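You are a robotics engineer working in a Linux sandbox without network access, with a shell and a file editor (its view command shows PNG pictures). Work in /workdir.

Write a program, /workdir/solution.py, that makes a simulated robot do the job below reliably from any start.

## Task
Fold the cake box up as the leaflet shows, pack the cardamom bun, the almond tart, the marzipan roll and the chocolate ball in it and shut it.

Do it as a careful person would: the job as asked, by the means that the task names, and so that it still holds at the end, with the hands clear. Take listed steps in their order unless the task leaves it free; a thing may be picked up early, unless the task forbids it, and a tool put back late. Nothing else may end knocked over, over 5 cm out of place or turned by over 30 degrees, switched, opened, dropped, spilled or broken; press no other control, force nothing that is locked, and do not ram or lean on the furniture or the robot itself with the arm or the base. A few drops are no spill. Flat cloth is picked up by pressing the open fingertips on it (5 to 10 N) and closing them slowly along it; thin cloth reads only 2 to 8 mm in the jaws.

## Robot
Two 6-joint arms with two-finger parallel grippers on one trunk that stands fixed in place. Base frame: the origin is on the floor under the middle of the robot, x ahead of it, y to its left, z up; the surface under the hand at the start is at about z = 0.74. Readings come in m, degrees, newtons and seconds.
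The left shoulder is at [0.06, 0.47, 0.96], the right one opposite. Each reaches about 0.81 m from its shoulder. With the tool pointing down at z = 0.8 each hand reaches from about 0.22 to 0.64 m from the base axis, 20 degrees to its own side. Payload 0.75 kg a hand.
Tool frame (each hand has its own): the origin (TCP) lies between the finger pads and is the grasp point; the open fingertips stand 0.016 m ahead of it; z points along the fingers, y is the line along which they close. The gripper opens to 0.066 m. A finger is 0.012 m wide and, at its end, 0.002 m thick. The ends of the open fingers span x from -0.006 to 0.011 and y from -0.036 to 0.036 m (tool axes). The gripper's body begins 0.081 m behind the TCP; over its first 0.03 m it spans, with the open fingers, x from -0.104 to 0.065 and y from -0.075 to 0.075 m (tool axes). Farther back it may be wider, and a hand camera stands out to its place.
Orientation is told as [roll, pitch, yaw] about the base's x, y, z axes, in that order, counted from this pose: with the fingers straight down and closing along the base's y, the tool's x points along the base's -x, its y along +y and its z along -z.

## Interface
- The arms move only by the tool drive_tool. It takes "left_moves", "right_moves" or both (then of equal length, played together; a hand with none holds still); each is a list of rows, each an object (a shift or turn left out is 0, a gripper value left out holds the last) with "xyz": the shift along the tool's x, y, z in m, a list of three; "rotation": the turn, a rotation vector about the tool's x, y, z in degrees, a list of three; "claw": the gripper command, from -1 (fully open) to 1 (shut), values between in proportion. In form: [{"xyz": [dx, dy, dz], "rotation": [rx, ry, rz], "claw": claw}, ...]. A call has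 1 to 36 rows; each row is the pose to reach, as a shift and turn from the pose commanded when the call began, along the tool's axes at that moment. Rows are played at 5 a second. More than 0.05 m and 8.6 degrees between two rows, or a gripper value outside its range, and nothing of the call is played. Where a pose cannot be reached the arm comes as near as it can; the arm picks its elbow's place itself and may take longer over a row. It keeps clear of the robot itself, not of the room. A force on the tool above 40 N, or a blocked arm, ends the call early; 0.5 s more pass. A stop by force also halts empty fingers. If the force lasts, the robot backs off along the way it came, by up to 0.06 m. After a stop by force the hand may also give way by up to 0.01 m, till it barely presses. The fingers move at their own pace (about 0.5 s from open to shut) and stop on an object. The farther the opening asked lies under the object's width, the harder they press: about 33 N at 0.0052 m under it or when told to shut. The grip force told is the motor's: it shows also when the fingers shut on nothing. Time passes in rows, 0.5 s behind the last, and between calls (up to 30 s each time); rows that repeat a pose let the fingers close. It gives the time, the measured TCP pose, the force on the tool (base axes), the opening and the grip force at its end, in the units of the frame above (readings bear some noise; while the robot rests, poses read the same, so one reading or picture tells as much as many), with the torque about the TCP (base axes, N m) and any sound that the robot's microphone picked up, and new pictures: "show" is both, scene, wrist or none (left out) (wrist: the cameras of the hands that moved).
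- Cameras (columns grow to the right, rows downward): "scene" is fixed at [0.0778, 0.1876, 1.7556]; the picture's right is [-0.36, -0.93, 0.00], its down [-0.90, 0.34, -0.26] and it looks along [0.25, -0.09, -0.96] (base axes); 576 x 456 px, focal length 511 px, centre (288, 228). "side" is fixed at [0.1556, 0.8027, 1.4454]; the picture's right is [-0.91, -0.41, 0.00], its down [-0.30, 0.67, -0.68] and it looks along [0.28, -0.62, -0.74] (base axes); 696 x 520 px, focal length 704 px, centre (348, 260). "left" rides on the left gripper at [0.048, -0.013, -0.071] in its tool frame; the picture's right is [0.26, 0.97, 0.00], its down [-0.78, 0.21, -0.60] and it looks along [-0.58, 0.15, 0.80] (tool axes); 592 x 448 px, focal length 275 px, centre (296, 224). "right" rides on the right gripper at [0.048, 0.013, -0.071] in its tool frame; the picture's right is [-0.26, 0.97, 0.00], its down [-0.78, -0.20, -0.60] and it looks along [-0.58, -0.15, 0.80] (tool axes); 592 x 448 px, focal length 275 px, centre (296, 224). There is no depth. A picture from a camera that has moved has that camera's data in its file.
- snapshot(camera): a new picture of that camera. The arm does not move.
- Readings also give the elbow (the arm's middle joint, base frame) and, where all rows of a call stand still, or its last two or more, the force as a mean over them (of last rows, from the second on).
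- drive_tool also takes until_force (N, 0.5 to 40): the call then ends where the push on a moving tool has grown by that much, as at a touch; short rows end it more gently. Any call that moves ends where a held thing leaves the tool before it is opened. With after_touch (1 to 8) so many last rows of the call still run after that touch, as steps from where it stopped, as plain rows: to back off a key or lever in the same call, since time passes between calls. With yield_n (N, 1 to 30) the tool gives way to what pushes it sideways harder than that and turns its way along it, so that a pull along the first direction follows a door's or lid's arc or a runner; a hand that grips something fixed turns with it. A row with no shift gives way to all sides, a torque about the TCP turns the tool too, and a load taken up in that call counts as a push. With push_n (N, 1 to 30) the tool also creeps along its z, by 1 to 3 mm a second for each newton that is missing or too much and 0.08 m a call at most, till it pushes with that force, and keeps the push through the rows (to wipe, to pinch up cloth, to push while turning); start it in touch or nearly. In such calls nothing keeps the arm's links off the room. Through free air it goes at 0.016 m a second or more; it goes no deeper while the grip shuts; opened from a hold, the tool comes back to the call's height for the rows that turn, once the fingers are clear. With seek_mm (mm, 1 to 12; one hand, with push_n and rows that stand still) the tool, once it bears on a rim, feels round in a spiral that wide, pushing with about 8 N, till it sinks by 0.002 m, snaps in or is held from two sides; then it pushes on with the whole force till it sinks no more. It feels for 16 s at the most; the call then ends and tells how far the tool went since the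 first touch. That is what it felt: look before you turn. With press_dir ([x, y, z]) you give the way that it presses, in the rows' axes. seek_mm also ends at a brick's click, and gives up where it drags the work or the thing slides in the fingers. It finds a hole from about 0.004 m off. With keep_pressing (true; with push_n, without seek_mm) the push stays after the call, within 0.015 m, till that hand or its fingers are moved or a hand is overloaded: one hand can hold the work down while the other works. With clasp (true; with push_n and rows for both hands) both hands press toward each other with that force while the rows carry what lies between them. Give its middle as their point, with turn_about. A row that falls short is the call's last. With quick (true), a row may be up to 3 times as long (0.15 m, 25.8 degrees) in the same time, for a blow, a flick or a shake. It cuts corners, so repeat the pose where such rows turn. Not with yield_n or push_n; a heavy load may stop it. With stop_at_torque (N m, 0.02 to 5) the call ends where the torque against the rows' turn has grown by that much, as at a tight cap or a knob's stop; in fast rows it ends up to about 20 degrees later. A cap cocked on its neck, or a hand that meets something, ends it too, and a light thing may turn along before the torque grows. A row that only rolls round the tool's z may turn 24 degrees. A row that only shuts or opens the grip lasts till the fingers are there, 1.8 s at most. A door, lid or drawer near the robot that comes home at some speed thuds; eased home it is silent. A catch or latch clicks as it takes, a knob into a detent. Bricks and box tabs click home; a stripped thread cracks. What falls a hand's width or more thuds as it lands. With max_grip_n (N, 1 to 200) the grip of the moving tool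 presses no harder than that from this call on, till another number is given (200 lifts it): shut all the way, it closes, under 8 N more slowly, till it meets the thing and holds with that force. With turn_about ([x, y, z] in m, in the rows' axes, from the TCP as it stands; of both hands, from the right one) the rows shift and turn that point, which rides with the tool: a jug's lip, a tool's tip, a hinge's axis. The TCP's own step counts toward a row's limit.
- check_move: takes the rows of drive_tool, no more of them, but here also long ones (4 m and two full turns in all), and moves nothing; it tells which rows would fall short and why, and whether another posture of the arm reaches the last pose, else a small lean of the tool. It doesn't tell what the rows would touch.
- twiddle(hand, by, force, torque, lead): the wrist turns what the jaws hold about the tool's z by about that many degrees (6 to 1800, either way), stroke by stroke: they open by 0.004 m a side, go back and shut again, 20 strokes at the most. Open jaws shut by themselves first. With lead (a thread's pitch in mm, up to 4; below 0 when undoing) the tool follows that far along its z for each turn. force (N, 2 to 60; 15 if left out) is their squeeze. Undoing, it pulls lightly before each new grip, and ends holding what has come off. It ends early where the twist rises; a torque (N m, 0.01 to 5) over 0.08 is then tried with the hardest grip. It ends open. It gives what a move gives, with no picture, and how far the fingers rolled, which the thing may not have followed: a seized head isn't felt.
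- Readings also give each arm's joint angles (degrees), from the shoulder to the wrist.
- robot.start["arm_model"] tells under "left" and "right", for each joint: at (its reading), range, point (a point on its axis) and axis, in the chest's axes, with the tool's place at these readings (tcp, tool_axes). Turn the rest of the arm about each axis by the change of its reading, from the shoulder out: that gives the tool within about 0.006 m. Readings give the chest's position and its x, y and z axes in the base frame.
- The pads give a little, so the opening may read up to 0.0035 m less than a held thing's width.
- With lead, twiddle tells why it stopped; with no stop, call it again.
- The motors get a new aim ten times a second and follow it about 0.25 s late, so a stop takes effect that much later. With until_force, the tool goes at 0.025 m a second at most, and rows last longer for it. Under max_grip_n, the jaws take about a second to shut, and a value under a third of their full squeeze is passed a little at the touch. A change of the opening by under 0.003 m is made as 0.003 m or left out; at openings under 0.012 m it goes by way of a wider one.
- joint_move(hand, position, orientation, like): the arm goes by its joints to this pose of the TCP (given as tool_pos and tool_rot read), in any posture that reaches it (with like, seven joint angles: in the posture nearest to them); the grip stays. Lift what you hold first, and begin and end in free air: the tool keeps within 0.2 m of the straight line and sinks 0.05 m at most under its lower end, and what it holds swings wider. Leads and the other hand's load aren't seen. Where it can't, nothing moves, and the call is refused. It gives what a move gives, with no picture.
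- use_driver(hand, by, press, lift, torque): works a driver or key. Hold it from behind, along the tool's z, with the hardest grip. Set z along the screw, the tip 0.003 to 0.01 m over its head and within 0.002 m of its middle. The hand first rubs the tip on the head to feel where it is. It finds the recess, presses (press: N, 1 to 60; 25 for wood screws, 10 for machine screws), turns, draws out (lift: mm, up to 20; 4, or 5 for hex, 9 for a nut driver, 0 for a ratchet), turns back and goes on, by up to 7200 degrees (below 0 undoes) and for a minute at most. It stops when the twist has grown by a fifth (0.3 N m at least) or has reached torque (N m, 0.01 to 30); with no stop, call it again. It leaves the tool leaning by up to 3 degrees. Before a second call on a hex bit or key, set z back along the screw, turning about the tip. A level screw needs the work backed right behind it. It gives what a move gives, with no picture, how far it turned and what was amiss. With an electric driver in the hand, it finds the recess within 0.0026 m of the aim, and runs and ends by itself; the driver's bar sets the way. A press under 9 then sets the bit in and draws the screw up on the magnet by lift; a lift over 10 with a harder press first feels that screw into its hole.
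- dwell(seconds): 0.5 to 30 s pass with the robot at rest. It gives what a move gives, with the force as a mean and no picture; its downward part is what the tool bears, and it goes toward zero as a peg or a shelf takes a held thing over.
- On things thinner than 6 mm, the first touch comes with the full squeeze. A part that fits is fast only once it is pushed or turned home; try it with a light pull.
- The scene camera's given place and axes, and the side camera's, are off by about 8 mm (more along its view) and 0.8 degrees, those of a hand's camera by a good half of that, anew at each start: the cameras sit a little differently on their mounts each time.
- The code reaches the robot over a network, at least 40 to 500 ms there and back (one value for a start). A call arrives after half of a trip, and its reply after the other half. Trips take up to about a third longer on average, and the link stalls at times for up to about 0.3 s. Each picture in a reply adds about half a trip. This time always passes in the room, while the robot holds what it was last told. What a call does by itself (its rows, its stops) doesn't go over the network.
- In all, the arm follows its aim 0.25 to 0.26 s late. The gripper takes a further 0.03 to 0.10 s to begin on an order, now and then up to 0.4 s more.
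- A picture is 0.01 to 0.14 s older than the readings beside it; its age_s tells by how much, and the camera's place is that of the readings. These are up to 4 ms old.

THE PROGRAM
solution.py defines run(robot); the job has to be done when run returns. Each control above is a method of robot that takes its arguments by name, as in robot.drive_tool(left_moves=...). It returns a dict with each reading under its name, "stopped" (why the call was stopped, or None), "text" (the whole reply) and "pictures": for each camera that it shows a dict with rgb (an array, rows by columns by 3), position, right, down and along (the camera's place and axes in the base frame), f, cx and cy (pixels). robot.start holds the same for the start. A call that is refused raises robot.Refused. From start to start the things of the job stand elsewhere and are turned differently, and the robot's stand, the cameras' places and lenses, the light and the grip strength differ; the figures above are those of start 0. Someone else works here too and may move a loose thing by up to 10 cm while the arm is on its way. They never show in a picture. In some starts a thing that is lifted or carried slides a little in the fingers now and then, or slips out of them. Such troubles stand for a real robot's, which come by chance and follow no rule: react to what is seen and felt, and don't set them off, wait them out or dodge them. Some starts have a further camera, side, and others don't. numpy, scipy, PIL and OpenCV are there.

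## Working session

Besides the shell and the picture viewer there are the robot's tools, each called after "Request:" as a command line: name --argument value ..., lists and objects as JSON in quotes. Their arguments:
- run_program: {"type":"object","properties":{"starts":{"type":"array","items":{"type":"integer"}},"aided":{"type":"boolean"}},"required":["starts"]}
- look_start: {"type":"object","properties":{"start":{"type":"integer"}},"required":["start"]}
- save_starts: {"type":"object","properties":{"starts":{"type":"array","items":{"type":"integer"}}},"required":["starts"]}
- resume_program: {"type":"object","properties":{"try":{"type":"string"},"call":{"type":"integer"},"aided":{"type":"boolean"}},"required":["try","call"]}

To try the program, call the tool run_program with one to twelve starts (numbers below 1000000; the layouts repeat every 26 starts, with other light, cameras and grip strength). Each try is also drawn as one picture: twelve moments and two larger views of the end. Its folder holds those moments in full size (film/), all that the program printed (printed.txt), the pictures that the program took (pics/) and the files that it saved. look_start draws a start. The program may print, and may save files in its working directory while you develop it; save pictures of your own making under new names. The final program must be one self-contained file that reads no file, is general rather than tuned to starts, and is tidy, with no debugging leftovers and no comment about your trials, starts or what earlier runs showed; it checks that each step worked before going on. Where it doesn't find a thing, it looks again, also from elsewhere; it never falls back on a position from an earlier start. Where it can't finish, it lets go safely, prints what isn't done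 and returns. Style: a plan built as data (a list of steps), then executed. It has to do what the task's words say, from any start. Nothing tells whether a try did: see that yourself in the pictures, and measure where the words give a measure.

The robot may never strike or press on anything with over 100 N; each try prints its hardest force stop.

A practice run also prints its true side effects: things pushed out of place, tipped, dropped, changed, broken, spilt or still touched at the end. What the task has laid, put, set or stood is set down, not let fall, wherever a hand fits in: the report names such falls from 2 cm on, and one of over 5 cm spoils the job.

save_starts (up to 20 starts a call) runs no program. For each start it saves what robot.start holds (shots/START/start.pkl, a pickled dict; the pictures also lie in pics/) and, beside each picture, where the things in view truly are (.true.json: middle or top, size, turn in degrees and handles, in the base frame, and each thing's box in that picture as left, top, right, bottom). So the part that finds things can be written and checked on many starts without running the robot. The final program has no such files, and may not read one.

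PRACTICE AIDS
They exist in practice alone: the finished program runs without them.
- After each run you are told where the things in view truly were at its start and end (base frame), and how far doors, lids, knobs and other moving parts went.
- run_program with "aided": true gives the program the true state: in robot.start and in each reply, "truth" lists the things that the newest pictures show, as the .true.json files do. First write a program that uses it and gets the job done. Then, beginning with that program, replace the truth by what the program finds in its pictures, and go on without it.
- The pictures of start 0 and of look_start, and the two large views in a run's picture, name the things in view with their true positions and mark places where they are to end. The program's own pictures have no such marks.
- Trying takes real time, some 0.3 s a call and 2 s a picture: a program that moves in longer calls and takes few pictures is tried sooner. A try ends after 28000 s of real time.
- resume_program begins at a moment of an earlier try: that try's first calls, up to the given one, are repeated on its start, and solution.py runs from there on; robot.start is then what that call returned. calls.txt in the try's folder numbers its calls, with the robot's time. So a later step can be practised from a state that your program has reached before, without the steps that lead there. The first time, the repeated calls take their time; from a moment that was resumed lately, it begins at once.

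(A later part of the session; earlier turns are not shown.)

View /workdir/v/m0.png

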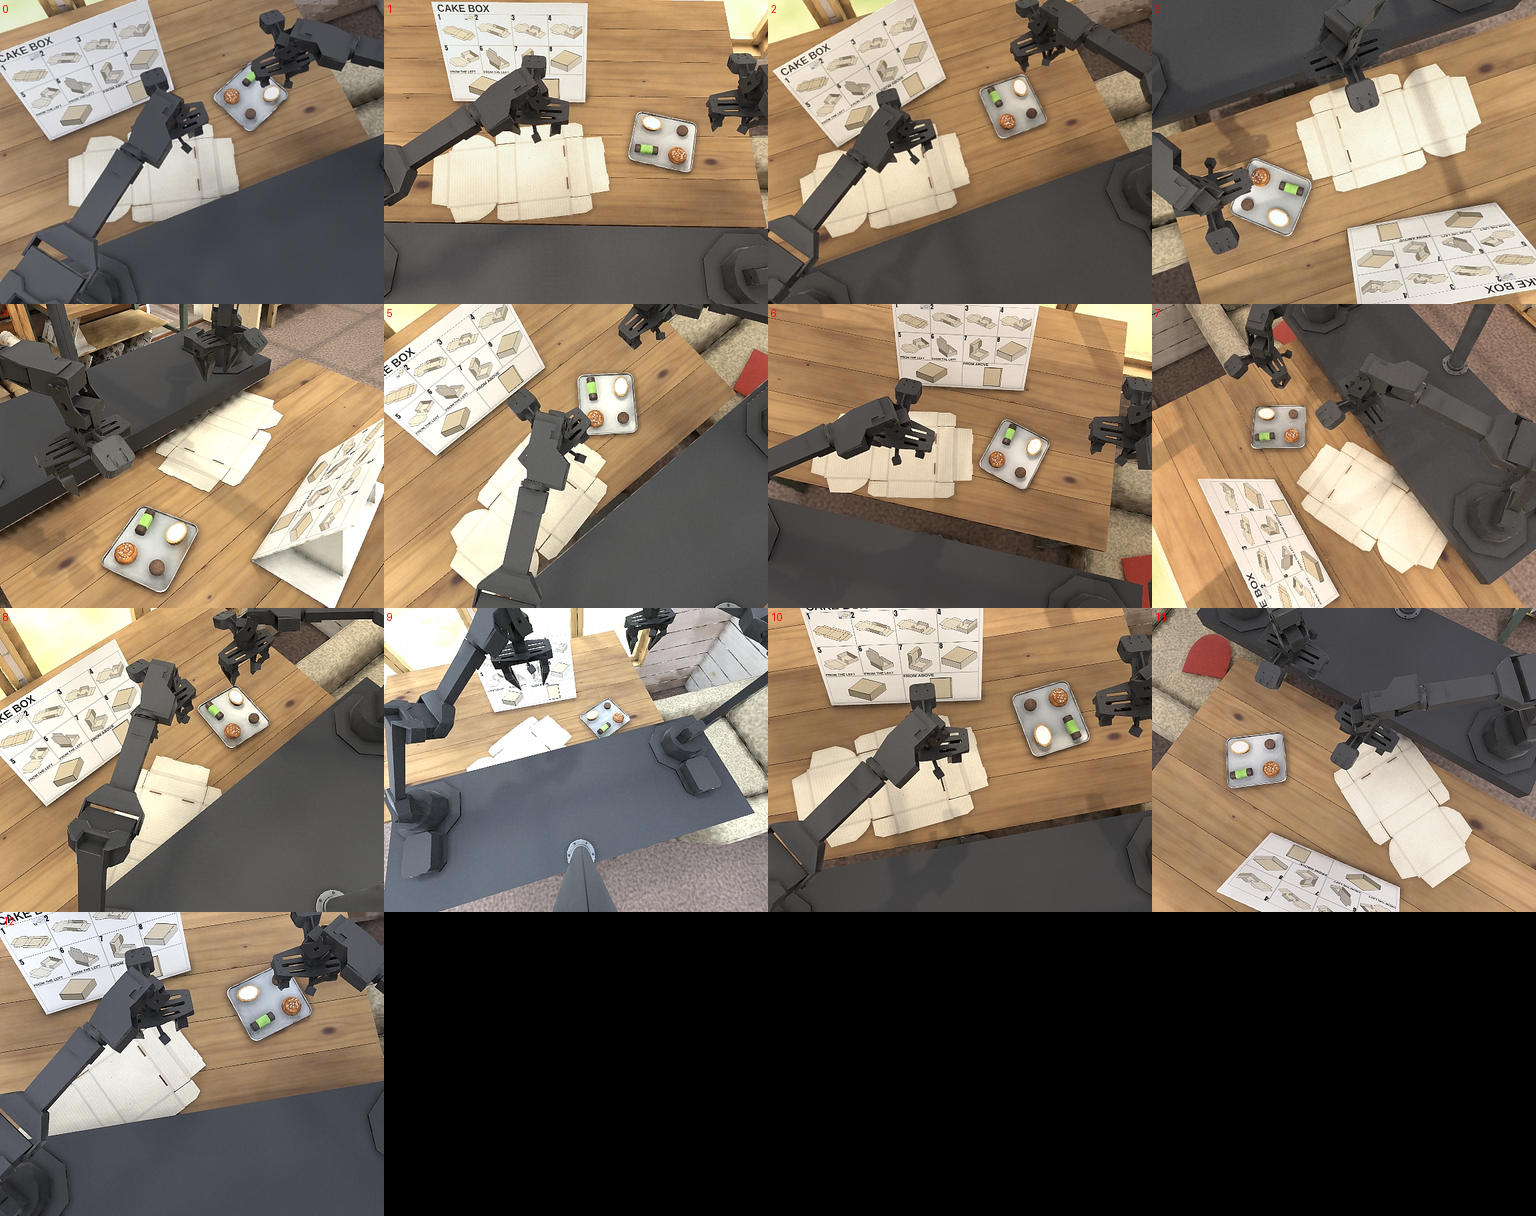

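View /workdir/v/m1.png

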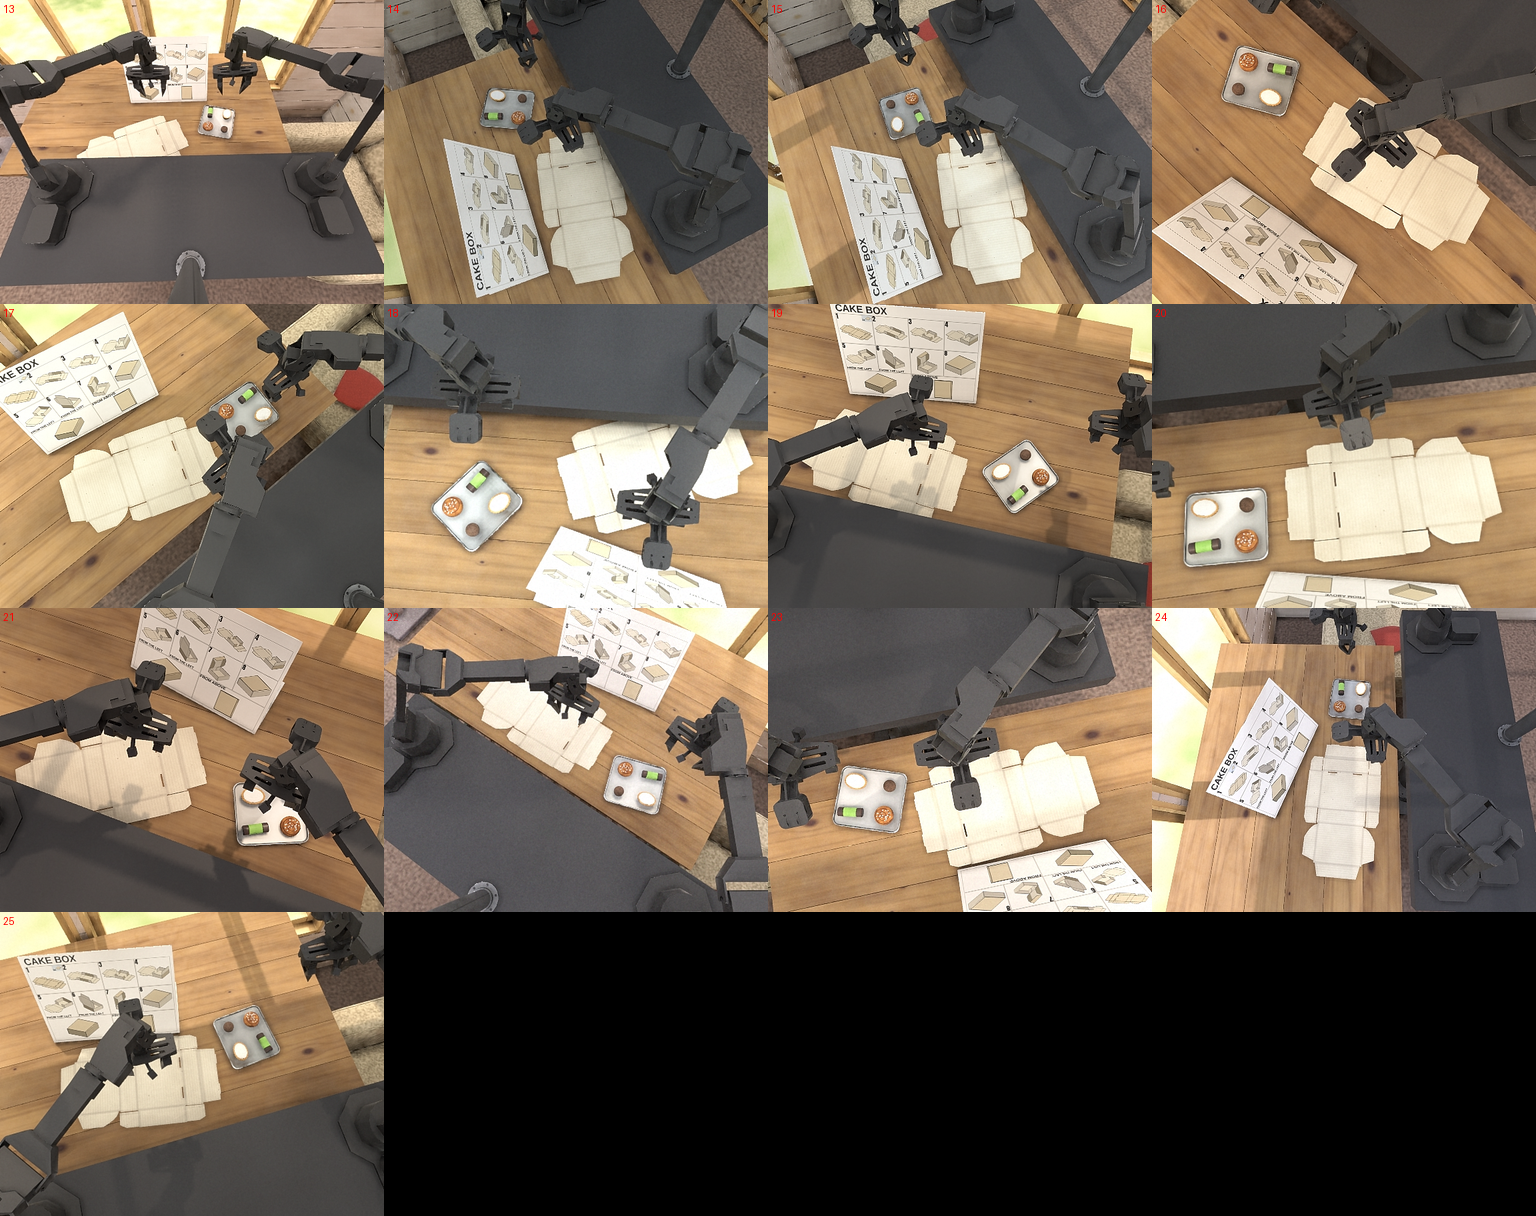

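```bash
cd /workdir; python3 -c "
import json,pickle
names=set()
for s in range(26):
    T={}
    for c in ['scene','side','left','right']:
        for t in json.load(open(f'shots/{s}/pics/000_{c}.true.json'))['things']: T[t['name']]=t
    names|=set(T)
    d=pickle.load(open(f'shots/{s}/start.pkl','rb'))
    b=T['cake box']; t=T.get('cake tray',{'centre':None,'yaw':None})
    print(s,b['centre'],b['size'],b['yaw'],'tray',t['centre'],t['yaw'],'cam',d['pictures']['scene']['position'],d['pictures']['side']['position'],len(T), d['left_tool_pos'], d['right_tool_pos'], d['chest position'])
print(names)
"
```

```text
0 [0.313, 0.167, 0.741] [0.183, 0.153, 0.003] -15.0 tray [0.452, -0.149, 0.745] -157.0 cam [0.0778 0.1876 1.7556] [0.1556 0.8027 1.4454] 16 [0.3185, 0.1558, 1.0332] [0.3894, -0.1515, 0.9806] [0.0001, -0.0001, 0.96]
1 [0.36, 0.041, 0.741] [0.183, 0.153, 0.003] 7.0 tray [0.455, -0.321, 0.745] -13.0 cam [ 0.0054 -0.0676  1.7232] [0.1654 0.7323 1.3301] 16 [0.3521, 0.0407, 1.023] [0.3844, -0.4136, 0.9917] [-0.0, -0.0, 0.9602]
2 [0.364, 0.149, 0.741] [0.183, 0.153, 0.003] -4.0 tray [0.459, -0.251, 0.745] -89.0 cam [0.0695 0.05   1.7796] [ 0.2629 -0.5144  1.6224] 16 [0.3399, 0.0996, 0.981] [0.4671, -0.2869, 0.9739] [0.0001, -0.0, 0.96]
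3 [0.373, 0.099, 0.741] [0.183, 0.153, 0.003] -2.0 tray [0.46, -0.217, 0.745] -41.0 cam [0.4963 0.0063 1.7626] [0.2821 0.642  1.5272] 16 [0.2809, 0.073, 1.0602] [0.4222, -0.2488, 0.9896] [0.0001, 0.0001, 0.96]
4 [0.289, 0.186, 0.741] [0.183, 0.153, 0.003] 15.0 tray [0.444, -0.19, 0.745] 22.0 cam [ 0.8349 -0.4354  1.4494] [ 0.1787 -0.0045  1.8151] 16 [0.3268, 0.1362, 1.0217] [0.417, -0.2675, 1.0116] [-0.0001, 0.0, 0.96]
5 [0.344, 0.155, 0.741] [0.183, 0.153, 0.003] 11.0 tray [0.428, -0.162, 0.745] -127.0 cam [0.2148 0.1502 1.7913] [-0.0623 -0.412   1.5028] 16 [0.3476, 0.067, 1.0381] [0.458, -0.276, 0.9714] [-0.0002, -0.0, 0.96]
6 [0.418, 0.093, 0.741] [0.183, 0.153, 0.003] 12.0 tray None None cam [ 0.1401 -0.1122  1.7696] [ 0.7639 -0.4889  1.6032] 16 [0.3489, 0.0614, 1.0318] [0.4263, -0.3931, 1.0695] [-0.0, -0.0001, 0.96]
7 [0.32, 0.179, 0.741] [0.183, 0.153, 0.003] 23.0 tray [0.42, -0.175, 0.745] -122.0 cam [0.5009 0.385  1.7532] [-0.0649 -0.3731  1.5802] 16 [0.2678, 0.1126, 1.0753] [0.3707, -0.1932, 0.9829] [-0.0, 0.0001, 0.9601]
8 [0.25, 0.158, 0.741] [0.183, 0.153, 0.003] 34.0 tray [0.377, -0.229, 0.745] -96.0 cam [-0.0316  0.2963  1.7747] [0.7281 0.5766 1.534 ] 16 [0.3507, 0.0495, 1.0151] [0.36, -0.2131, 0.9895] [-0.0001, -0.0, 0.9601]
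9 [0.248, 0.113, 0.741] [0.183, 0.153, 0.003] 30.0 tray [0.318, -0.272, 0.745] 22.0 cam [-0.1477 -0.016   1.4717] [0.8214 0.2529 1.6203] 16 [0.2903, 0.013, 1.0764] [0.3832, -0.3885, 1.0369] [-0.0001, -0.0, 0.96]
10 [0.385, 0.105, 0.741] [0.183, 0.153, 0.003] 6.0 tray [0.474, -0.295, 0.745] 98.0 cam [0.152  0.0147 1.786 ] [-0.1827 -0.4375  1.4425] 16 [0.3519, 0.0386, 0.9886] [0.3591, -0.3422, 1.0382] [-0.0001, 0.0001, 0.96]
11 [0.337, 0.249, 0.741] [0.183, 0.153, 0.003] -27.0 tray None None cam [0.5903 0.2182 1.7953] [ 0.1173 -0.5298  1.9481] 16 [0.3293, 0.13, 1.0022] [0.2781, -0.0814, 1.0763] [-0.0001, 0.0001, 0.96]
12 [0.292, 0.198, 0.741] [0.183, 0.153, 0.003] 27.0 tray [0.449, -0.21, 0.745] 18.0 cam [0.1245 0.0624 1.8384] [ 0.8824 -0.451   1.3965] 16 [0.3424, 0.0906, 1.0408] [0.4068, -0.2156, 1.0066] [0.0001, 0.0002, 0.96]
13 [0.285, 0.204, 0.741] [0.183, 0.153, 0.003] 21.0 tray [0.413, -0.151, 0.745] -104.0 cam [-1.4070e-01 -1.0000e-03  1.4755e+00] [0.8258 0.4418 1.5872] 16 [0.3957, 0.1348, 0.9672] [0.3814, -0.1703, 0.9803] [-0.0001, -0.0001, 0.96]
14 [0.299, 0.22, 0.741] [0.183, 0.153, 0.003] -16.0 tray [0.425, -0.167, 0.745] -120.0 cam [0.4399 0.454  1.7611] [-0.1661 -0.3829  1.5106] 16 [0.3209, 0.15, 1.0153] [0.3206, -0.1509, 1.0139] [0.0002, 0.0001, 0.9599]
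15 [0.307, 0.123, 0.741] [0.183, 0.153, 0.003] -18.0 tray [0.436, -0.254, 0.745] -5.0 cam [0.4838 0.3392 1.7494] [-0.0677 -0.4092  1.5846] 16 [0.3486, 0.0631, 1.0376] [0.3894, -0.2559, 1.0582] [-0.0001, -0.0, 0.96]
16 [0.407, 0.261, 0.741] [0.183, 0.153, 0.003] 13.0 tray None None cam [0.5281 0.2721 1.8233] [ 0.1861 -0.588   1.3558] 16 [0.3993, 0.238, 1.0102] [0.2798, -0.076, 1.0558] [-0.0, -0.0001, 0.96]
17 [0.457, 0.19, 0.741] [0.183, 0.153, 0.003] -19.0 tray [0.418, -0.149, 0.745] 176.0 cam [0.2572 0.2252 1.7632] [0.2816 0.7847 1.4804] 16 [0.2775, 0.0831, 1.0725] [0.374, -0.1868, 0.9692] [-0.0001, -0.0, 0.9599]
18 [0.305, 0.243, 0.741] [0.183, 0.153, 0.003] 20.0 tray None None cam [0.5675 0.1294 1.8086] [0.3049 0.923  1.4395] 16 [0.4533, 0.2599, 0.9689] [0.2792, -0.079, 1.0737] [0.0, 0.0001, 0.96]
19 [0.314, 0.13, 0.741] [0.183, 0.153, 0.003] -5.0 tray [0.367, -0.235, 0.745] 47.0 cam [ 0.1221 -0.0751  1.7883] [0.7228 0.5879 1.4942] 16 [0.3478, 0.066, 0.9831] [0.4381, -0.3873, 1.0097] [-0.0001, -0.0, 0.9598]
20 [0.445, 0.101, 0.741] [0.183, 0.153, 0.003] -2.0 tray [0.474, -0.232, 0.745] 178.0 cam [ 0.6943 -0.0065  1.7205] [-0.0847 -0.395   1.4341] 16 [0.3481, 0.0651, 0.9959] [0.4588, -0.3076, 1.0061] [-0.0, -0.0001, 0.9599]
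21 [0.33, 0.185, 0.741] [0.183, 0.153, 0.003] 33.0 tray [0.344, -0.204, 0.745] 23.0 cam [ 0.0939 -0.0533  1.8106] [ 0.8128 -0.4022  1.5456] 16 [0.3292, 0.1319, 1.0358] [0.3151, -0.1619, 1.0446] [0.0001, -0.0, 0.96]
22 [0.378, 0.155, 0.741] [0.183, 0.153, 0.003] 2.0 tray [0.344, -0.198, 0.745] -163.0 cam [ 0.0526 -0.1389  1.7516] [ 0.9808 -0.3038  1.4044] 16 [0.3472, 0.0669, 0.9707] [0.3848, -0.2475, 1.05] [0.0, 0.0001, 0.9599]
23 [0.448, 0.181, 0.741] [0.183, 0.153, 0.003] 2.0 tray [0.361, -0.132, 0.745] 160.0 cam [0.4799 0.1058 1.7623] [-0.2941 -0.5256  1.7146] 16 [0.3341, 0.1189, 1.0405] [0.3148, -0.1627, 1.0558] [0.0001, 0.0, 0.96]
24 [0.418, 0.211, 0.741] [0.183, 0.153, 0.003] -3.0 tray [0.402, -0.197, 0.745] 175.0 cam [0.3896 0.3997 1.7606] [-0.0419 -0.2046  1.6182] 16 [0.329, 0.1317, 1.0373] [0.4136, -0.2503, 1.0245] [-0.0001, 0.0001, 0.96]
25 [0.384, 0.087, 0.741] [0.183, 0.153, 0.003] -10.0 tray [0.446, -0.227, 0.745] 96.0 cam [0.1076 0.046  1.7515] [0.1767 1.0694 1.5122] 16 [0.3427, 0.0899, 1.0273] [0.4554, -0.3777, 1.05] [0.0001, 0.0001, 0.9599]
{'cake box right front ear', 'cake box right back ear', 'cake box left front ear', 'cake box', 'cake box leaflet', 'cake box left lid wing', 'cake box back wall', 'cake box left side', 'cardamom bun', 'chocolate ball', 'cake box inside', 'cake box right side', 'cake box wall top', 'almond tart', 'cake tray', 'marzipan roll', 'cake box front wall', 'cake box right lid wing', 'cake box left back ear', 'cake box inner wall'}
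```

```bash
cd /workdir; cat > geo.py <<'E'
import json,pickle,numpy as np,collections
acc=collections.defaultdict(list)
for s in range(26):
    T={}
    for c in ['scene','side','left','right']:
        for t in json.load(open(f'shots/{s}/pics/000_{c}.true.json'))['things']: T[t['name']]=t
    b=T['cake box']
    a=np.array(T['cake box right side']['pivot'])-np.array(T['cake box left side']['pivot']) if 'cake box left side' in T and 'cake box right side' in T else None
    if a is None: continue
    y=np.arctan2(a[1],a[0])
    R=np.array([[np.cos(y),-np.sin(y),0],[np.sin(y),np.cos(y),0],[0,0,1]])
    c=np.array(b['centre'])
    for n,t in T.items():
        if n.startswith('cake box') and 'leaflet' not in n:
            for k in ['centre','pivot','top']:
                if k in t: acc[n,k].append(R.T@(np.array(t[k])-c))
            if 'handles' in t: acc[n,'h'].append(R.T@(np.array(t['handles'][0])-c))
            if 'axis' in t: acc[n,'axis'].append(R.T@np.array(t['axis'])/1000)
            if 'shut_open' in t: acc[n,'so'].append(np.array(t['shut_open']+[0])/1000)
        if 'leaflet' in n: print(s,t, 'rel',R.T@(np.array(t['centre'])-c))
    print(s,[ (n,T[n]['size']) for n in ['cardamom bun','almond tart','marzipan roll','chocolate ball'] if n in T])
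for k in sorted(acc): print(k,len(acc[k]),np.round(np.mean(acc[k],0)*1000,1),np.round(np.std(acc[k],0)*1000,1))
E
python3 geo.py
```

```text
0 [('cardamom bun', [0.054, 0.054, 0.026]), ('almond tart', [0.063, 0.045, 0.026]), ('marzipan roll', [0.068, 0.026, 0.023]), ('chocolate ball', [0.035, 0.035, 0.03])]
1 [('cardamom bun', [0.054, 0.054, 0.026]), ('almond tart', [0.063, 0.045, 0.026]), ('marzipan roll', [0.068, 0.026, 0.023]), ('chocolate ball', [0.035, 0.035, 0.03])]
2 [('cardamom bun', [0.054, 0.054, 0.026]), ('almond tart', [0.063, 0.045, 0.026]), ('marzipan roll', [0.068, 0.026, 0.023]), ('chocolate ball', [0.035, 0.035, 0.03])]
3 [('cardamom bun', [0.054, 0.054, 0.026]), ('almond tart', [0.063, 0.045, 0.026]), ('marzipan roll', [0.068, 0.026, 0.023]), ('chocolate ball', [0.035, 0.035, 0.03])]
4 [('cardamom bun', [0.054, 0.054, 0.026]), ('almond tart', [0.063, 0.045, 0.026]), ('marzipan roll', [0.068, 0.026, 0.023]), ('chocolate ball', [0.035, 0.035, 0.03])]
5 [('cardamom bun', [0.054, 0.054, 0.026]), ('almond tart', [0.063, 0.045, 0.026]), ('marzipan roll', [0.068, 0.026, 0.023]), ('chocolate ball', [0.035, 0.035, 0.03])]
6 [('cardamom bun', [0.054, 0.054, 0.026]), ('almond tart', [0.063, 0.045, 0.026]), ('marzipan roll', [0.068, 0.026, 0.023]), ('chocolate ball', [0.035, 0.035, 0.03])]
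7 [('cardamom bun', [0.054, 0.054, 0.026]), ('almond tart', [0.063, 0.045, 0.026]), ('marzipan roll', [0.068, 0.026, 0.023]), ('chocolate ball', [0.035, 0.035, 0.03])]
8 {'name': 'cake box leaflet', 'centre': [0.603, 0.189, 0.873], 'size': [0.42, 0.193, 0.265], 'yaw': -88.0, 'tilt': 0, 'foot_top_z': [0.74, 1.005], 'box': [528, 128, 592, 307]} rel [ 0.30961652 -0.17235895  0.132     ]
8 [('cardamom bun', [0.054, 0.054, 0.026]), ('almond tart', [0.063, 0.045, 0.026]), ('marzipan roll', [0.068, 0.026, 0.023]), ('chocolate ball', [0.035, 0.035, 0.03])]
9 {'name': 'cake box leaflet', 'centre': [0.59, 0.03, 0.873], 'size': [0.42, 0.193, 0.265], 'yaw': -93.0, 'tilt': 0, 'foot_top_z': [0.74, 1.005], 'box': [466, 92, 592, 352]} rel [ 0.25674219 -0.24069991  0.132     ]
9 [('cardamom bun', [0.054, 0.054, 0.026]), ('almond tart', [0.063, 0.045, 0.026]), ('marzipan roll', [0.068, 0.026, 0.023]), ('chocolate ball', [0.035, 0.035, 0.03])]
10 [('cardamom bun', [0.054, 0.054, 0.026]), ('almond tart', [0.063, 0.045, 0.026]), ('marzipan roll', [0.068, 0.026, 0.023]), ('chocolate ball', [0.035, 0.035, 0.03])]
11 [('cardamom bun', [0.054, 0.054, 0.026]), ('almond tart', [0.063, 0.045, 0.026]), ('marzipan roll', [0.068, 0.026, 0.023]), ('chocolate ball', [0.035, 0.035, 0.03])]
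12 {'name': 'cake box leaflet', 'centre': [0.639, 0.211, 0.873], 'size': [0.42, 0.193, 0.265], 'yaw': -81.0, 'tilt': 0, 'foot_top_z': [0.74, 1.005], 'box': [460, 135, 592, 363]} rel [ 0.31475395 -0.1466559   0.132     ]
12 [('cardamom bun', [0.054, 0.054, 0.026]), ('almond tart', [0.063, 0.045, 0.026]), ('marzipan roll', [0.068, 0.026, 0.023]), ('chocolate ball', [0.035, 0.035, 0.03])]
13 {'name': 'cake box leaflet', 'centre': [0.651, 0.103, 0.873], 'size': [0.42, 0.193, 0.265], 'yaw': -90.0, 'tilt': 0, 'foot_top_z': [0.74, 1.005], 'box': [393, 195, 592, 448]} rel [ 0.30463537 -0.22661485  0.132     ]
13 [('cardamom bun', [0.054, 0.054, 0.026]), ('almond tart', [0.063, 0.045, 0.026]), ('marzipan roll', [0.068, 0.026, 0.023]), ('chocolate ball', [0.035, 0.035, 0.03])]
14 [('cardamom bun', [0.054, 0.054, 0.026]), ('almond tart', [0.063, 0.045, 0.026]), ('marzipan roll', [0.068, 0.026, 0.023]), ('chocolate ball', [0.035, 0.035, 0.03])]
15 [('cardamom bun', [0.054, 0.054, 0.026]), ('almond tart', [0.063, 0.045, 0.026]), ('marzipan roll', [0.068, 0.026, 0.023]), ('chocolate ball', [0.035, 0.035, 0.03])]
16 [('cardamom bun', [0.054, 0.054, 0.026]), ('almond tart', [0.063, 0.045, 0.026]), ('marzipan roll', [0.068, 0.026, 0.023]), ('chocolate ball', [0.035, 0.035, 0.03])]
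17 [('cardamom bun', [0.054, 0.054, 0.026]), ('almond tart', [0.063, 0.045, 0.026]), ('marzipan roll', [0.068, 0.026, 0.023]), ('chocolate ball', [0.035, 0.035, 0.03])]
18 {'name': 'cake box leaflet', 'centre': [0.617, 0.242, 0.873], 'size': [0.42, 0.193, 0.265], 'yaw': -106.0, 'tilt': 0, 'foot_top_z': [0.74, 1.005], 'box': [384, 208, 591, 394]} rel [ 0.29317423 -0.10674207  0.132     ]
18 [('cardamom bun', [0.054, 0.054, 0.026]), ('almond tart', [0.063, 0.045, 0.026]), ('marzipan roll', [0.068, 0.026, 0.023]), ('chocolate ball', [0.035, 0.035, 0.03])]
19 [('cardamom bun', [0.054, 0.054, 0.026]), ('almond tart', [0.063, 0.045, 0.026]), ('marzipan roll', [0.068, 0.026, 0.023]), ('chocolate ball', [0.035, 0.035, 0.03])]
20 [('cardamom bun', [0.054, 0.054, 0.026]), ('almond tart', [0.063, 0.045, 0.026]), ('marzipan roll', [0.068, 0.026, 0.023]), ('chocolate ball', [0.035, 0.035, 0.03])]
21 [('cardamom bun', [0.054, 0.054, 0.026]), ('almond tart', [0.063, 0.045, 0.026]), ('marzipan roll', [0.068, 0.026, 0.023]), ('chocolate ball', [0.035, 0.035, 0.03])]
22 [('cardamom bun', [0.054, 0.054, 0.026]), ('almond tart', [0.063, 0.045, 0.026]), ('marzipan roll', [0.068, 0.026, 0.023]), ('chocolate ball', [0.035, 0.035, 0.03])]
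23 [('cardamom bun', [0.054, 0.054, 0.026]), ('almond tart', [0.063, 0.045, 0.026]), ('marzipan roll', [0.068, 0.026, 0.023]), ('chocolate ball', [0.035, 0.035, 0.03])]
24 [('cardamom bun', [0.054, 0.054, 0.026]), ('almond tart', [0.063, 0.045, 0.026]), ('marzipan roll', [0.068, 0.026, 0.023]), ('chocolate ball', [0.035, 0.035, 0.03])]
25 [('cardamom bun', [0.054, 0.054, 0.026]), ('almond tart', [0.063, 0.045, 0.026]), ('marzipan roll', [0.068, 0.026, 0.023]), ('chocolate ball', [0.035, 0.035, 0.03])]
('cake box', 'centre') 26 [0. 0. 0.] [0. 0. 0.]
('cake box back wall', 'axis') 25 [ 1. -0.  0.] [0. 0. 0.]
('cake box back wall', 'centre') 25 [1.000e-01 1.032e+02 0.000e+00] [0.5 0.3 0. ]
('cake box back wall', 'pivot') 25 [ 0.  76.8  0. ] [0.5 0.4 0. ]
('cake box back wall', 'so') 25 [90.  0.  0.] [0. 0. 0.]
('cake box front wall', 'axis') 26 [-1.  0.  0.] [0. 0. 0.]
('cake box front wall', 'centre') 26 [  -0.  -103.2    0. ] [0.4 0.4 0. ]
('cake box front wall', 'pivot') 26 [ -0.  -76.5   0. ] [0.4 0.4 0. ]
('cake box front wall', 'so') 26 [90.  0.  0.] [0. 0. 0.]
('cake box inner wall', 'axis') 26 [-1.  0.  0.] [0. 0. 0.]
('cake box inner wall', 'centre') 26 [  -0.2 -162.5    0. ] [0.4 0.4 0. ]
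('cake box inner wall', 'h') 26 [  -0.  -180.6    0. ] [0.5 0.4 0. ]
('cake box inner wall', 'pivot') 26 [  -0.  -136.4    0. ] [0.5 0.4 0. ]
('cake box inner wall', 'so') 26 [90.  0.  0.] [0. 0. 0.]
('cake box inside', 'top') 26 [0.  1.8 2. ] [0.5 0.4 0. ]
('cake box left back ear', 'axis') 16 [ 1. -0.  0.] [0. 0. 0.]
('cake box left back ear', 'centre') 16 [-118.   102.6    0. ] [0.6 0.5 0. ]
('cake box left back ear', 'h') 16 [-107.5  125.3    0. ] [0.6 0.6 0. ]
('cake box left back ear', 'pivot') 16 [-118.8   73.3    0. ] [0.5 0.5 0. ]
('cake box left back ear', 'so') 16 [90.  0.  0.] [0. 0. 0.]
('cake box left front ear', 'axis') 25 [-1.  0.  0.] [0. 0. 0.]
('cake box left front ear', 'centre') 25 [-118.  -102.5    0. ] [0.4 0.4 0. ]
('cake box left front ear', 'h') 25 [-107.4 -125.2    0. ] [0.5 0.4 0. ]
('cake box left front ear', 'pivot') 25 [-118.7  -73.1    0. ] [0.3 0.5 0. ]
('cake box left front ear', 'so') 25 [90.  0.  0.] [0. 0. 0.]
('cake box left lid wing', 'axis') 1 [0. 1. 0.] [0. 0. 0.]
('cake box left lid wing', 'centre') 1 [-106.9  203.9    0. ] [0. 0. 0.]
('cake box left lid wing', 'h') 1 [-123.7  216.5    0. ] [0. 0. 0.]
('cake box left lid wing', 'pivot') 1 [-86.2 200.6   0. ] [0. 0. 0.]
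('cake box left lid wing', 'so') 1 [90.  0.  0.] [0. 0. 0.]
('cake box left side', 'axis') 26 [0. 1. 0.] [0. 0. 0.]
('cake box left side', 'centre') 26 [-1.181e+02  1.000e-01  0.000e+00] [0.4 0.5 0. ]
('cake box left side', 'pivot') 26 [-91.4   0.1   0. ] [0.5 0.3 0. ]
('cake box left side', 'so') 26 [90.  0.  0.] [0. 0. 0.]
('cake box right back ear', 'axis') 10 [ 1. -0.  0.] [0. 0. 0.]
('cake box right back ear', 'centre') 10 [117.9 102.6   0. ] [0.5 0.4 0. ]
('cake box right back ear', 'h') 10 [113.6 125.3   0. ] [0.4 0.6 0. ]
('cake box right back ear', 'pivot') 10 [118.6  73.3   0. ] [0.5 0.6 0. ]
('cake box right back ear', 'so') 10 [90.  0.  0.] [0. 0. 0.]
('cake box right front ear', 'axis') 25 [-1.  0.  0.] [0. 0. 0.]
('cake box right front ear', 'centre') 25 [ 118.1 -102.5    0. ] [0.4 0.6 0. ]
('cake box right front ear', 'h') 25 [ 113.8 -125.1    0. ] [0.5 0.5 0. ]
('cake box right front ear', 'pivot') 25 [118.7 -73.1   0. ] [0.5 0.5 0. ]
('cake box right front ear', 'so') 25 [90.  0.  0.] [0. 0. 0.]
('cake box right lid wing', 'axis') 1 [ 0. -1.  0.] [0. 0. 0.]
('cake box right lid wing', 'centre') 1 [106.8 204.9   0. ] [0. 0. 0.]
('cake box right lid wing', 'h') 1 [123.3 218.1   0. ] [0. 0. 0.]
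('cake box right lid wing', 'pivot') 1 [ 86.5 201.6   0. ] [0. 0. 0.]
('cake box right lid wing', 'so') 1 [90.  0.  0.] [0. 0. 0.]
('cake box right side', 'axis') 26 [-0. -1.  0.] [0. 0. 0.]
('cake box right side', 'centre') 26 [1.182e+02 1.000e-01 0.000e+00] [0.4 0.5 0. ]
('cake box right side', 'pivot') 26 [91.4  0.1  0. ] [0.4 0.3 0. ]
('cake box right side', 'so') 26 [90.  0.  0.] [0. 0. 0.]
('cake box wall top', 'axis') 26 [-1.  0.  0.] [0. 0. 0.]
('cake box wall top', 'centre') 26 [-1.000e-01 -1.331e+02  0.000e+00] [0.5 0.4 0. ]
('cake box wall top', 'pivot') 26 [  -0.  -129.6    0. ] [0.5 0.3 0. ]
('cake box wall top', 'so') 26 [90.  0.  0.] [0. 0. 0.]
```

```bash
cd /workdir; cat > rect.py <<'E'
import json,pickle,numpy as np,cv2,sys
from PIL import Image
def truth(s):
    T={}
    for c in ['scene','side','left','right']:
        for t in json.load(open(f'shots/{s}/pics/000_{c}.true.json'))['things']: T[t['name']]=t
    return T
def boxframe(T):
    a=np.array(T['cake box right side']['pivot'])-np.array(T['cake box left side']['pivot'])
    y=np.arctan2(a[1],a[0])
    R=np.array([[np.cos(y),-np.sin(y),0],[np.sin(y),np.cos(y),0],[0,0,1]])
    return R,np.array(T['cake box']['centre'])
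def proj(p,P):
    d=P-p['position']; z=d@p['along']
    return p['cx']+p['f']*(d@p['right'])/z, p['cy']+p['f']*(d@p['down'])/z
if __name__=='__main__':
    outs=[]
    for s,c in [(20,'scene'),(0,'side')]:
        d=pickle.load(open(f'shots/{s}/start.pkl','rb')); R,o=boxframe(truth(s))
        k=2.5
        ys=np.arange(-220,360,1/k); xs=np.arange(-170,170,1/k)
        Y,X=np.meshgrid(ys,xs)
        P=np.stack([X,Y,np.ones_like(X)*1.5],-1)/1000@R.T+o
        u,v=proj(d['pictures'][c],P)
        im=cv2.remap(d['pictures'][c]['rgb'],u.astype('f4'),v.astype('f4'),cv2.INTER_CUBIC)
        for y in range(-200,360,50):
            cv2.line(im,(int((y+220)*k),0),(int((y+220)*k),15),(255,0,0),1); cv2.putText(im,str(y),(int((y+220)*k),25),0,.4,(255,0,0))
        for x in range(-150,170,50):
            cv2.line(im,(0,int((x+170)*k)),(15,int((x+170)*k)),(255,0,0),1); cv2.putText(im,str(x),(15,int((x+170)*k)),0,.4,(255,0,0))
        outs.append(im)
    Image.fromarray(np.vstack(outs)).save('v/a.png')
    Image.open('shots/1/pics/000_scene.png').crop((60,0,320,160)).resize((1560,960),Image.LANCZOS).save('v/b.png')
E
python3 rect.py
```

```text
(no output)
```

View /workdir/v/a.png

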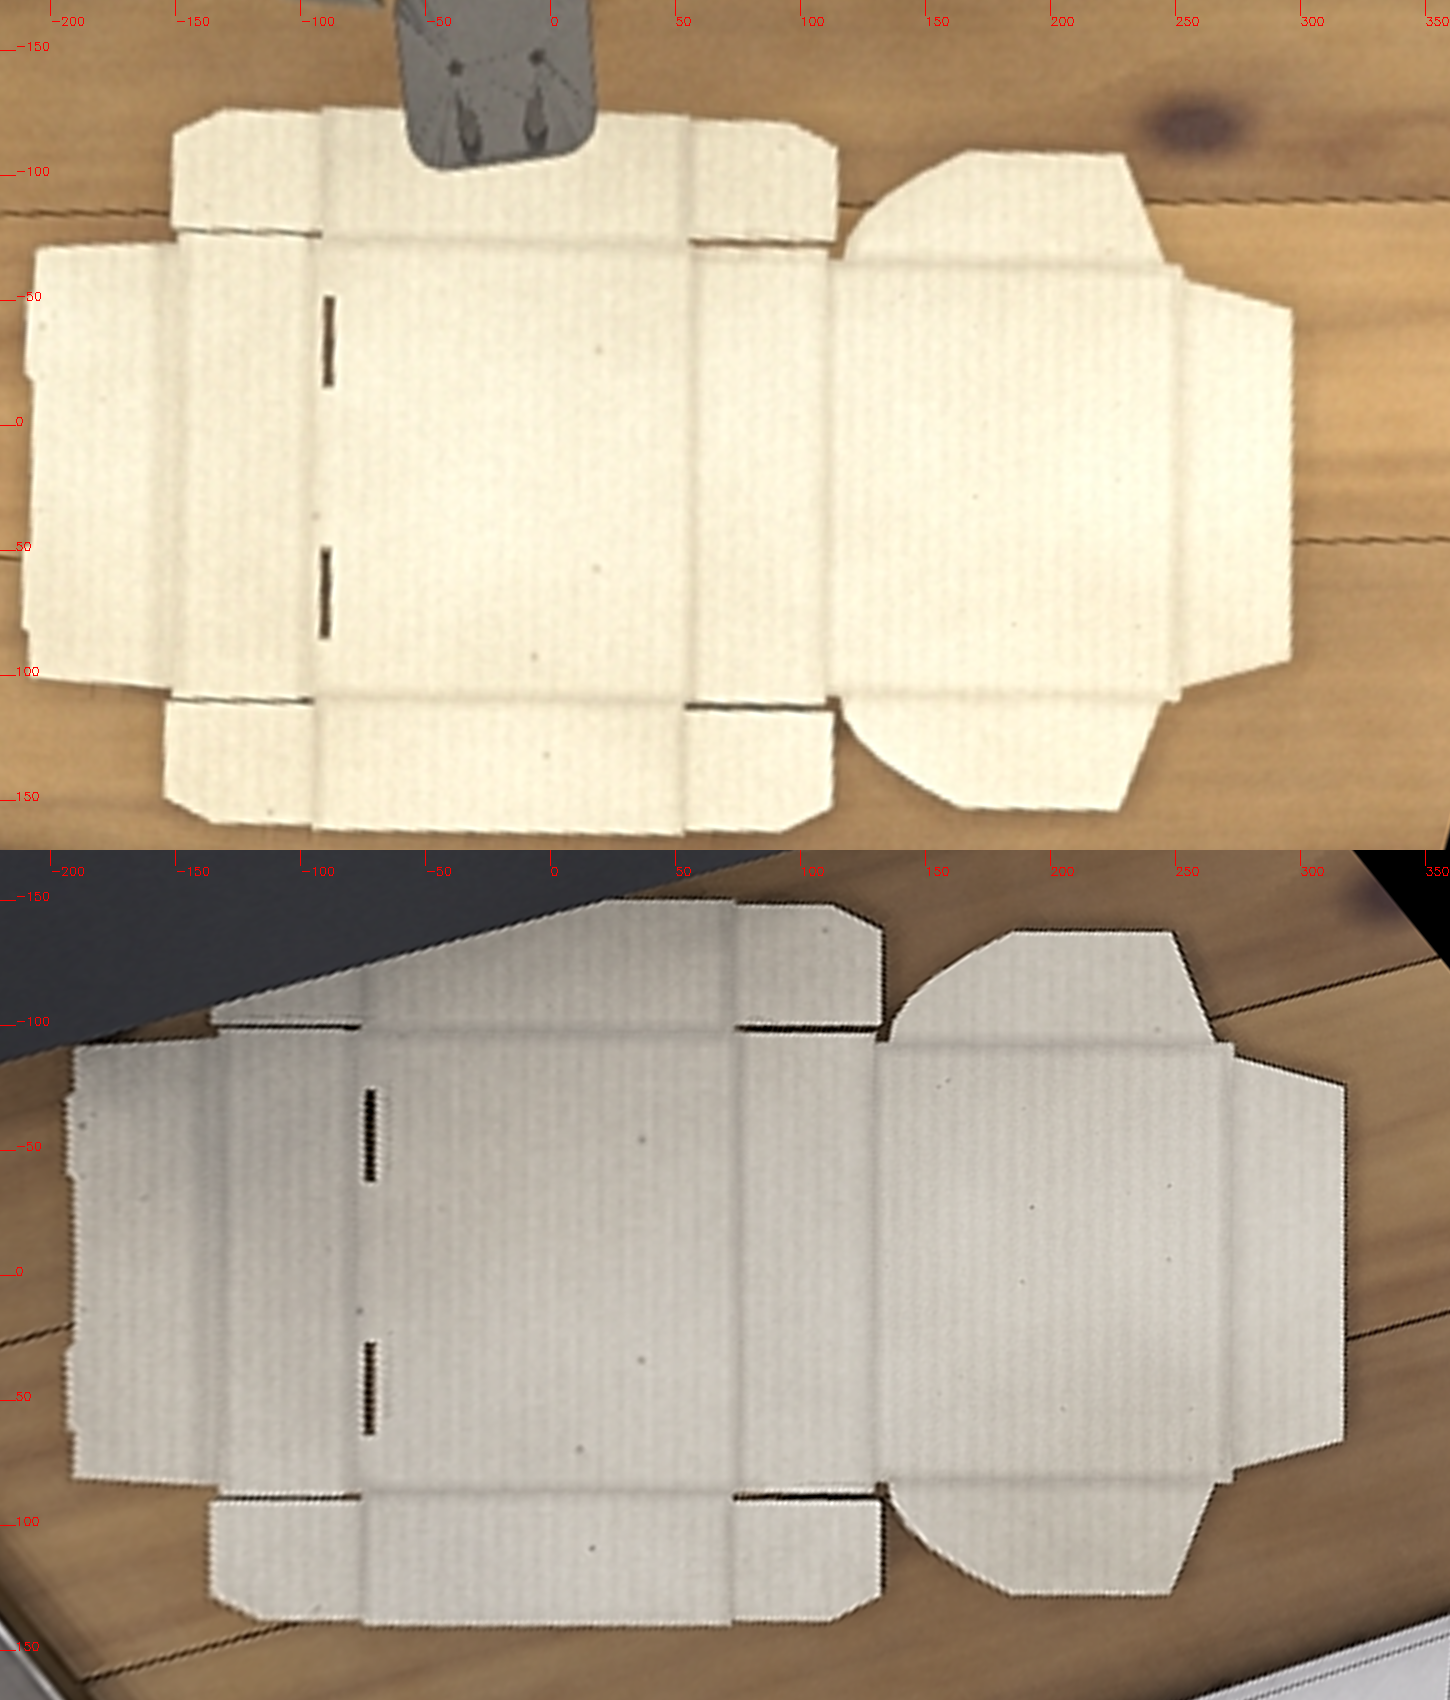

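```bash
cd /workdir; mkdir -p dev; cat > dev/lib0.py <<'E'
import numpy as np, cv2, pickle, os, time
from scipy.spatial.transform import Rotation as Rot
np.set_printoptions(precision=4, suppress=True, linewidth=200)
R0 = np.diag([-1., 1., -1.])
def rpy2R(a): return Rot.from_euler('xyz', a, degrees=True).as_matrix() @ R0
def R2rpy(R): return Rot.from_matrix(R @ R0).as_euler('xyz', degrees=True)
def rv(v): return Rot.from_rotvec(np.array(v,float), degrees=True).as_matrix()
def unit(v): v=np.array(v,float); return v/np.linalg.norm(v)
def axes(z, y):
    z=unit(z); y=np.array(y,float); y=unit(y-z*(y@z)); return np.column_stack([np.cross(y,z),y,z])
def claw(w): return float(np.clip(1-2*w/0.066,-1,1))
class Bot:
    def __init__(s, robot):
        s.r=robot; s.last=robot.start; s.cmd={}; s.grip={}
        for h in ('left','right'):
            s.cmd[h]=s.meas(h); s.grip[h]=None
        s.truth={}; s.take(robot.start); s.n=0; s.verbose=True
    def take(s,r):
        s.last=r
        for t in r.get('truth') or []: s.truth[t['name']]=t
    def meas(s,h): return np.array(s.last[h+'_tool_pos']), rpy2R(s.last[h+'_tool_rot'])
    def rows(s,h,way,vel,w):
        p,R=s.cmd[h]; out=[]
        for q in way:
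            p1,R1=np.array(q[0],float),q[1]; g=q[2] if len(q)>2 else None
            d=Rot.from_matrix(R.T@R1).as_rotvec(degrees=True)
            n=max(1,int(np.ceil(max(np.linalg.norm(p1-p)/vel,np.linalg.norm(d)/w))))
            for i in range(1,n+1): out.append((p+(p1-p)*i/n,R@rv(d*i/n),g))
            p,R=p1,R1
        return out
    def go(s,left=None,right=None,vel=0.03,w=7,show='none',hold=0,**kw):
        P={h:s.rows(h,wy,vel,w) for h,wy in (('left',left),('right',right)) if wy}
        n=max(len(v) for v in P.values())+hold
        for h in P: P[h]+= [P[h][-1]]*(n-len(P[h]))
        for i in range(0,n,36):
            a={}
            for h in P:
                p0,Rc=s.cmd[h]; rr=[]
                for p,R,g in P[h][i:i+36]:
                    row={'xyz':(Rc.T@(p-p0)).tolist(),'rotation':Rot.from_matrix(Rc.T@R).as_rotvec(degrees=True).tolist()}
                    if g is not None: row['claw']=claw(g)
                    rr.append(row)
                a[h+'_moves']=rr
            if show!='none' and i+36>=n: a['show']=show
            t0=time.time(); r=s.r.drive_tool(**a,**kw); s.take(r); s.n+=1
            for h in P: s.cmd[h]=P[h][i:i+36][-1][:2]
            if s.verbose:
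                for h in P:
                    p,R=s.meas(h)
                    print(s.n,h,'t',r['time_s'],'pos',p,'err',np.round((p-s.cmd[h][0])*1000,1),np.round(Rot.from_matrix(R@s.cmd[h][1].T).as_rotvec(degrees=True),1),'F',r[h+'_ft_force'],'w',r[h+'_width'],r[h+'_finger_force'],r['stopped'] or '', 'rt %.1f'%(time.time()-t0))
            if r['stopped']:
                print(r['text'][:400])
                for h in P: s.cmd[h]=s.meas(h)
                break
        return r
    def snap(s,c):
        r=s.r.snapshot(camera=c); s.take(r); return r['pictures'][c]
    def frame(s):
        T=s.truth; a=np.array(T['cake box right side']['pivot'])-np.array(T['cake box left side']['pivot'])
        c=np.array(T['cake box']['centre']); c[2]=0.74
        return c, rv([0,0,np.degrees(np.arctan2(a[1],a[0]))])
    def angles(s):
        print('  ANG',{n[9:]:t['now'] for n,t in s.truth.items() if 'now' in t and abs(t['now'])>0.4}, s.truth['cake box']['centre'], s.truth['cake box']['yaw'], s.truth['cake box']['tilt'])
E
cat > dev/e1.py <<'E'
def run(robot):
    b=Bot(robot); c,B=b.frame(); print(c,B, os.getcwd(), os.listdir('.'))
    W=lambda x,y,z: c+B@np.array([x,y,z])/1000
    D=B@R0
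    r=b.go(left=[(W(0,0,150),D,0.066)],show='both'); print(r['text']); print(r.keys())
    r=b.go(left=[(W(170,0,60),D,0.0)],show='both')
    for z in [30,22,18,14,10,6,2,-2,-6]:
        b.go(left=[(W(170,0,z),D)],hold=2)
    b.snap('left'); b.snap('side'); b.snap('scene')
    r=b.go(left=[(W(170,0,60),D,0.0)])
    r=robot.check_move(right_moves=[{'xyz':[0,0.35,0.2]}]); print(r['text'])
    r=b.go(left=[(W(0,150,200),D,0.066)],right=[(W(0,-200,60),rv([40,0,0])@D,0.0)],show='both'); print(r['text'])
    b.snap('side'); b.angles()
    print(b.truth)
E
cat dev/lib0.py dev/e1.py > solution.py
```

```text
(no output)
```

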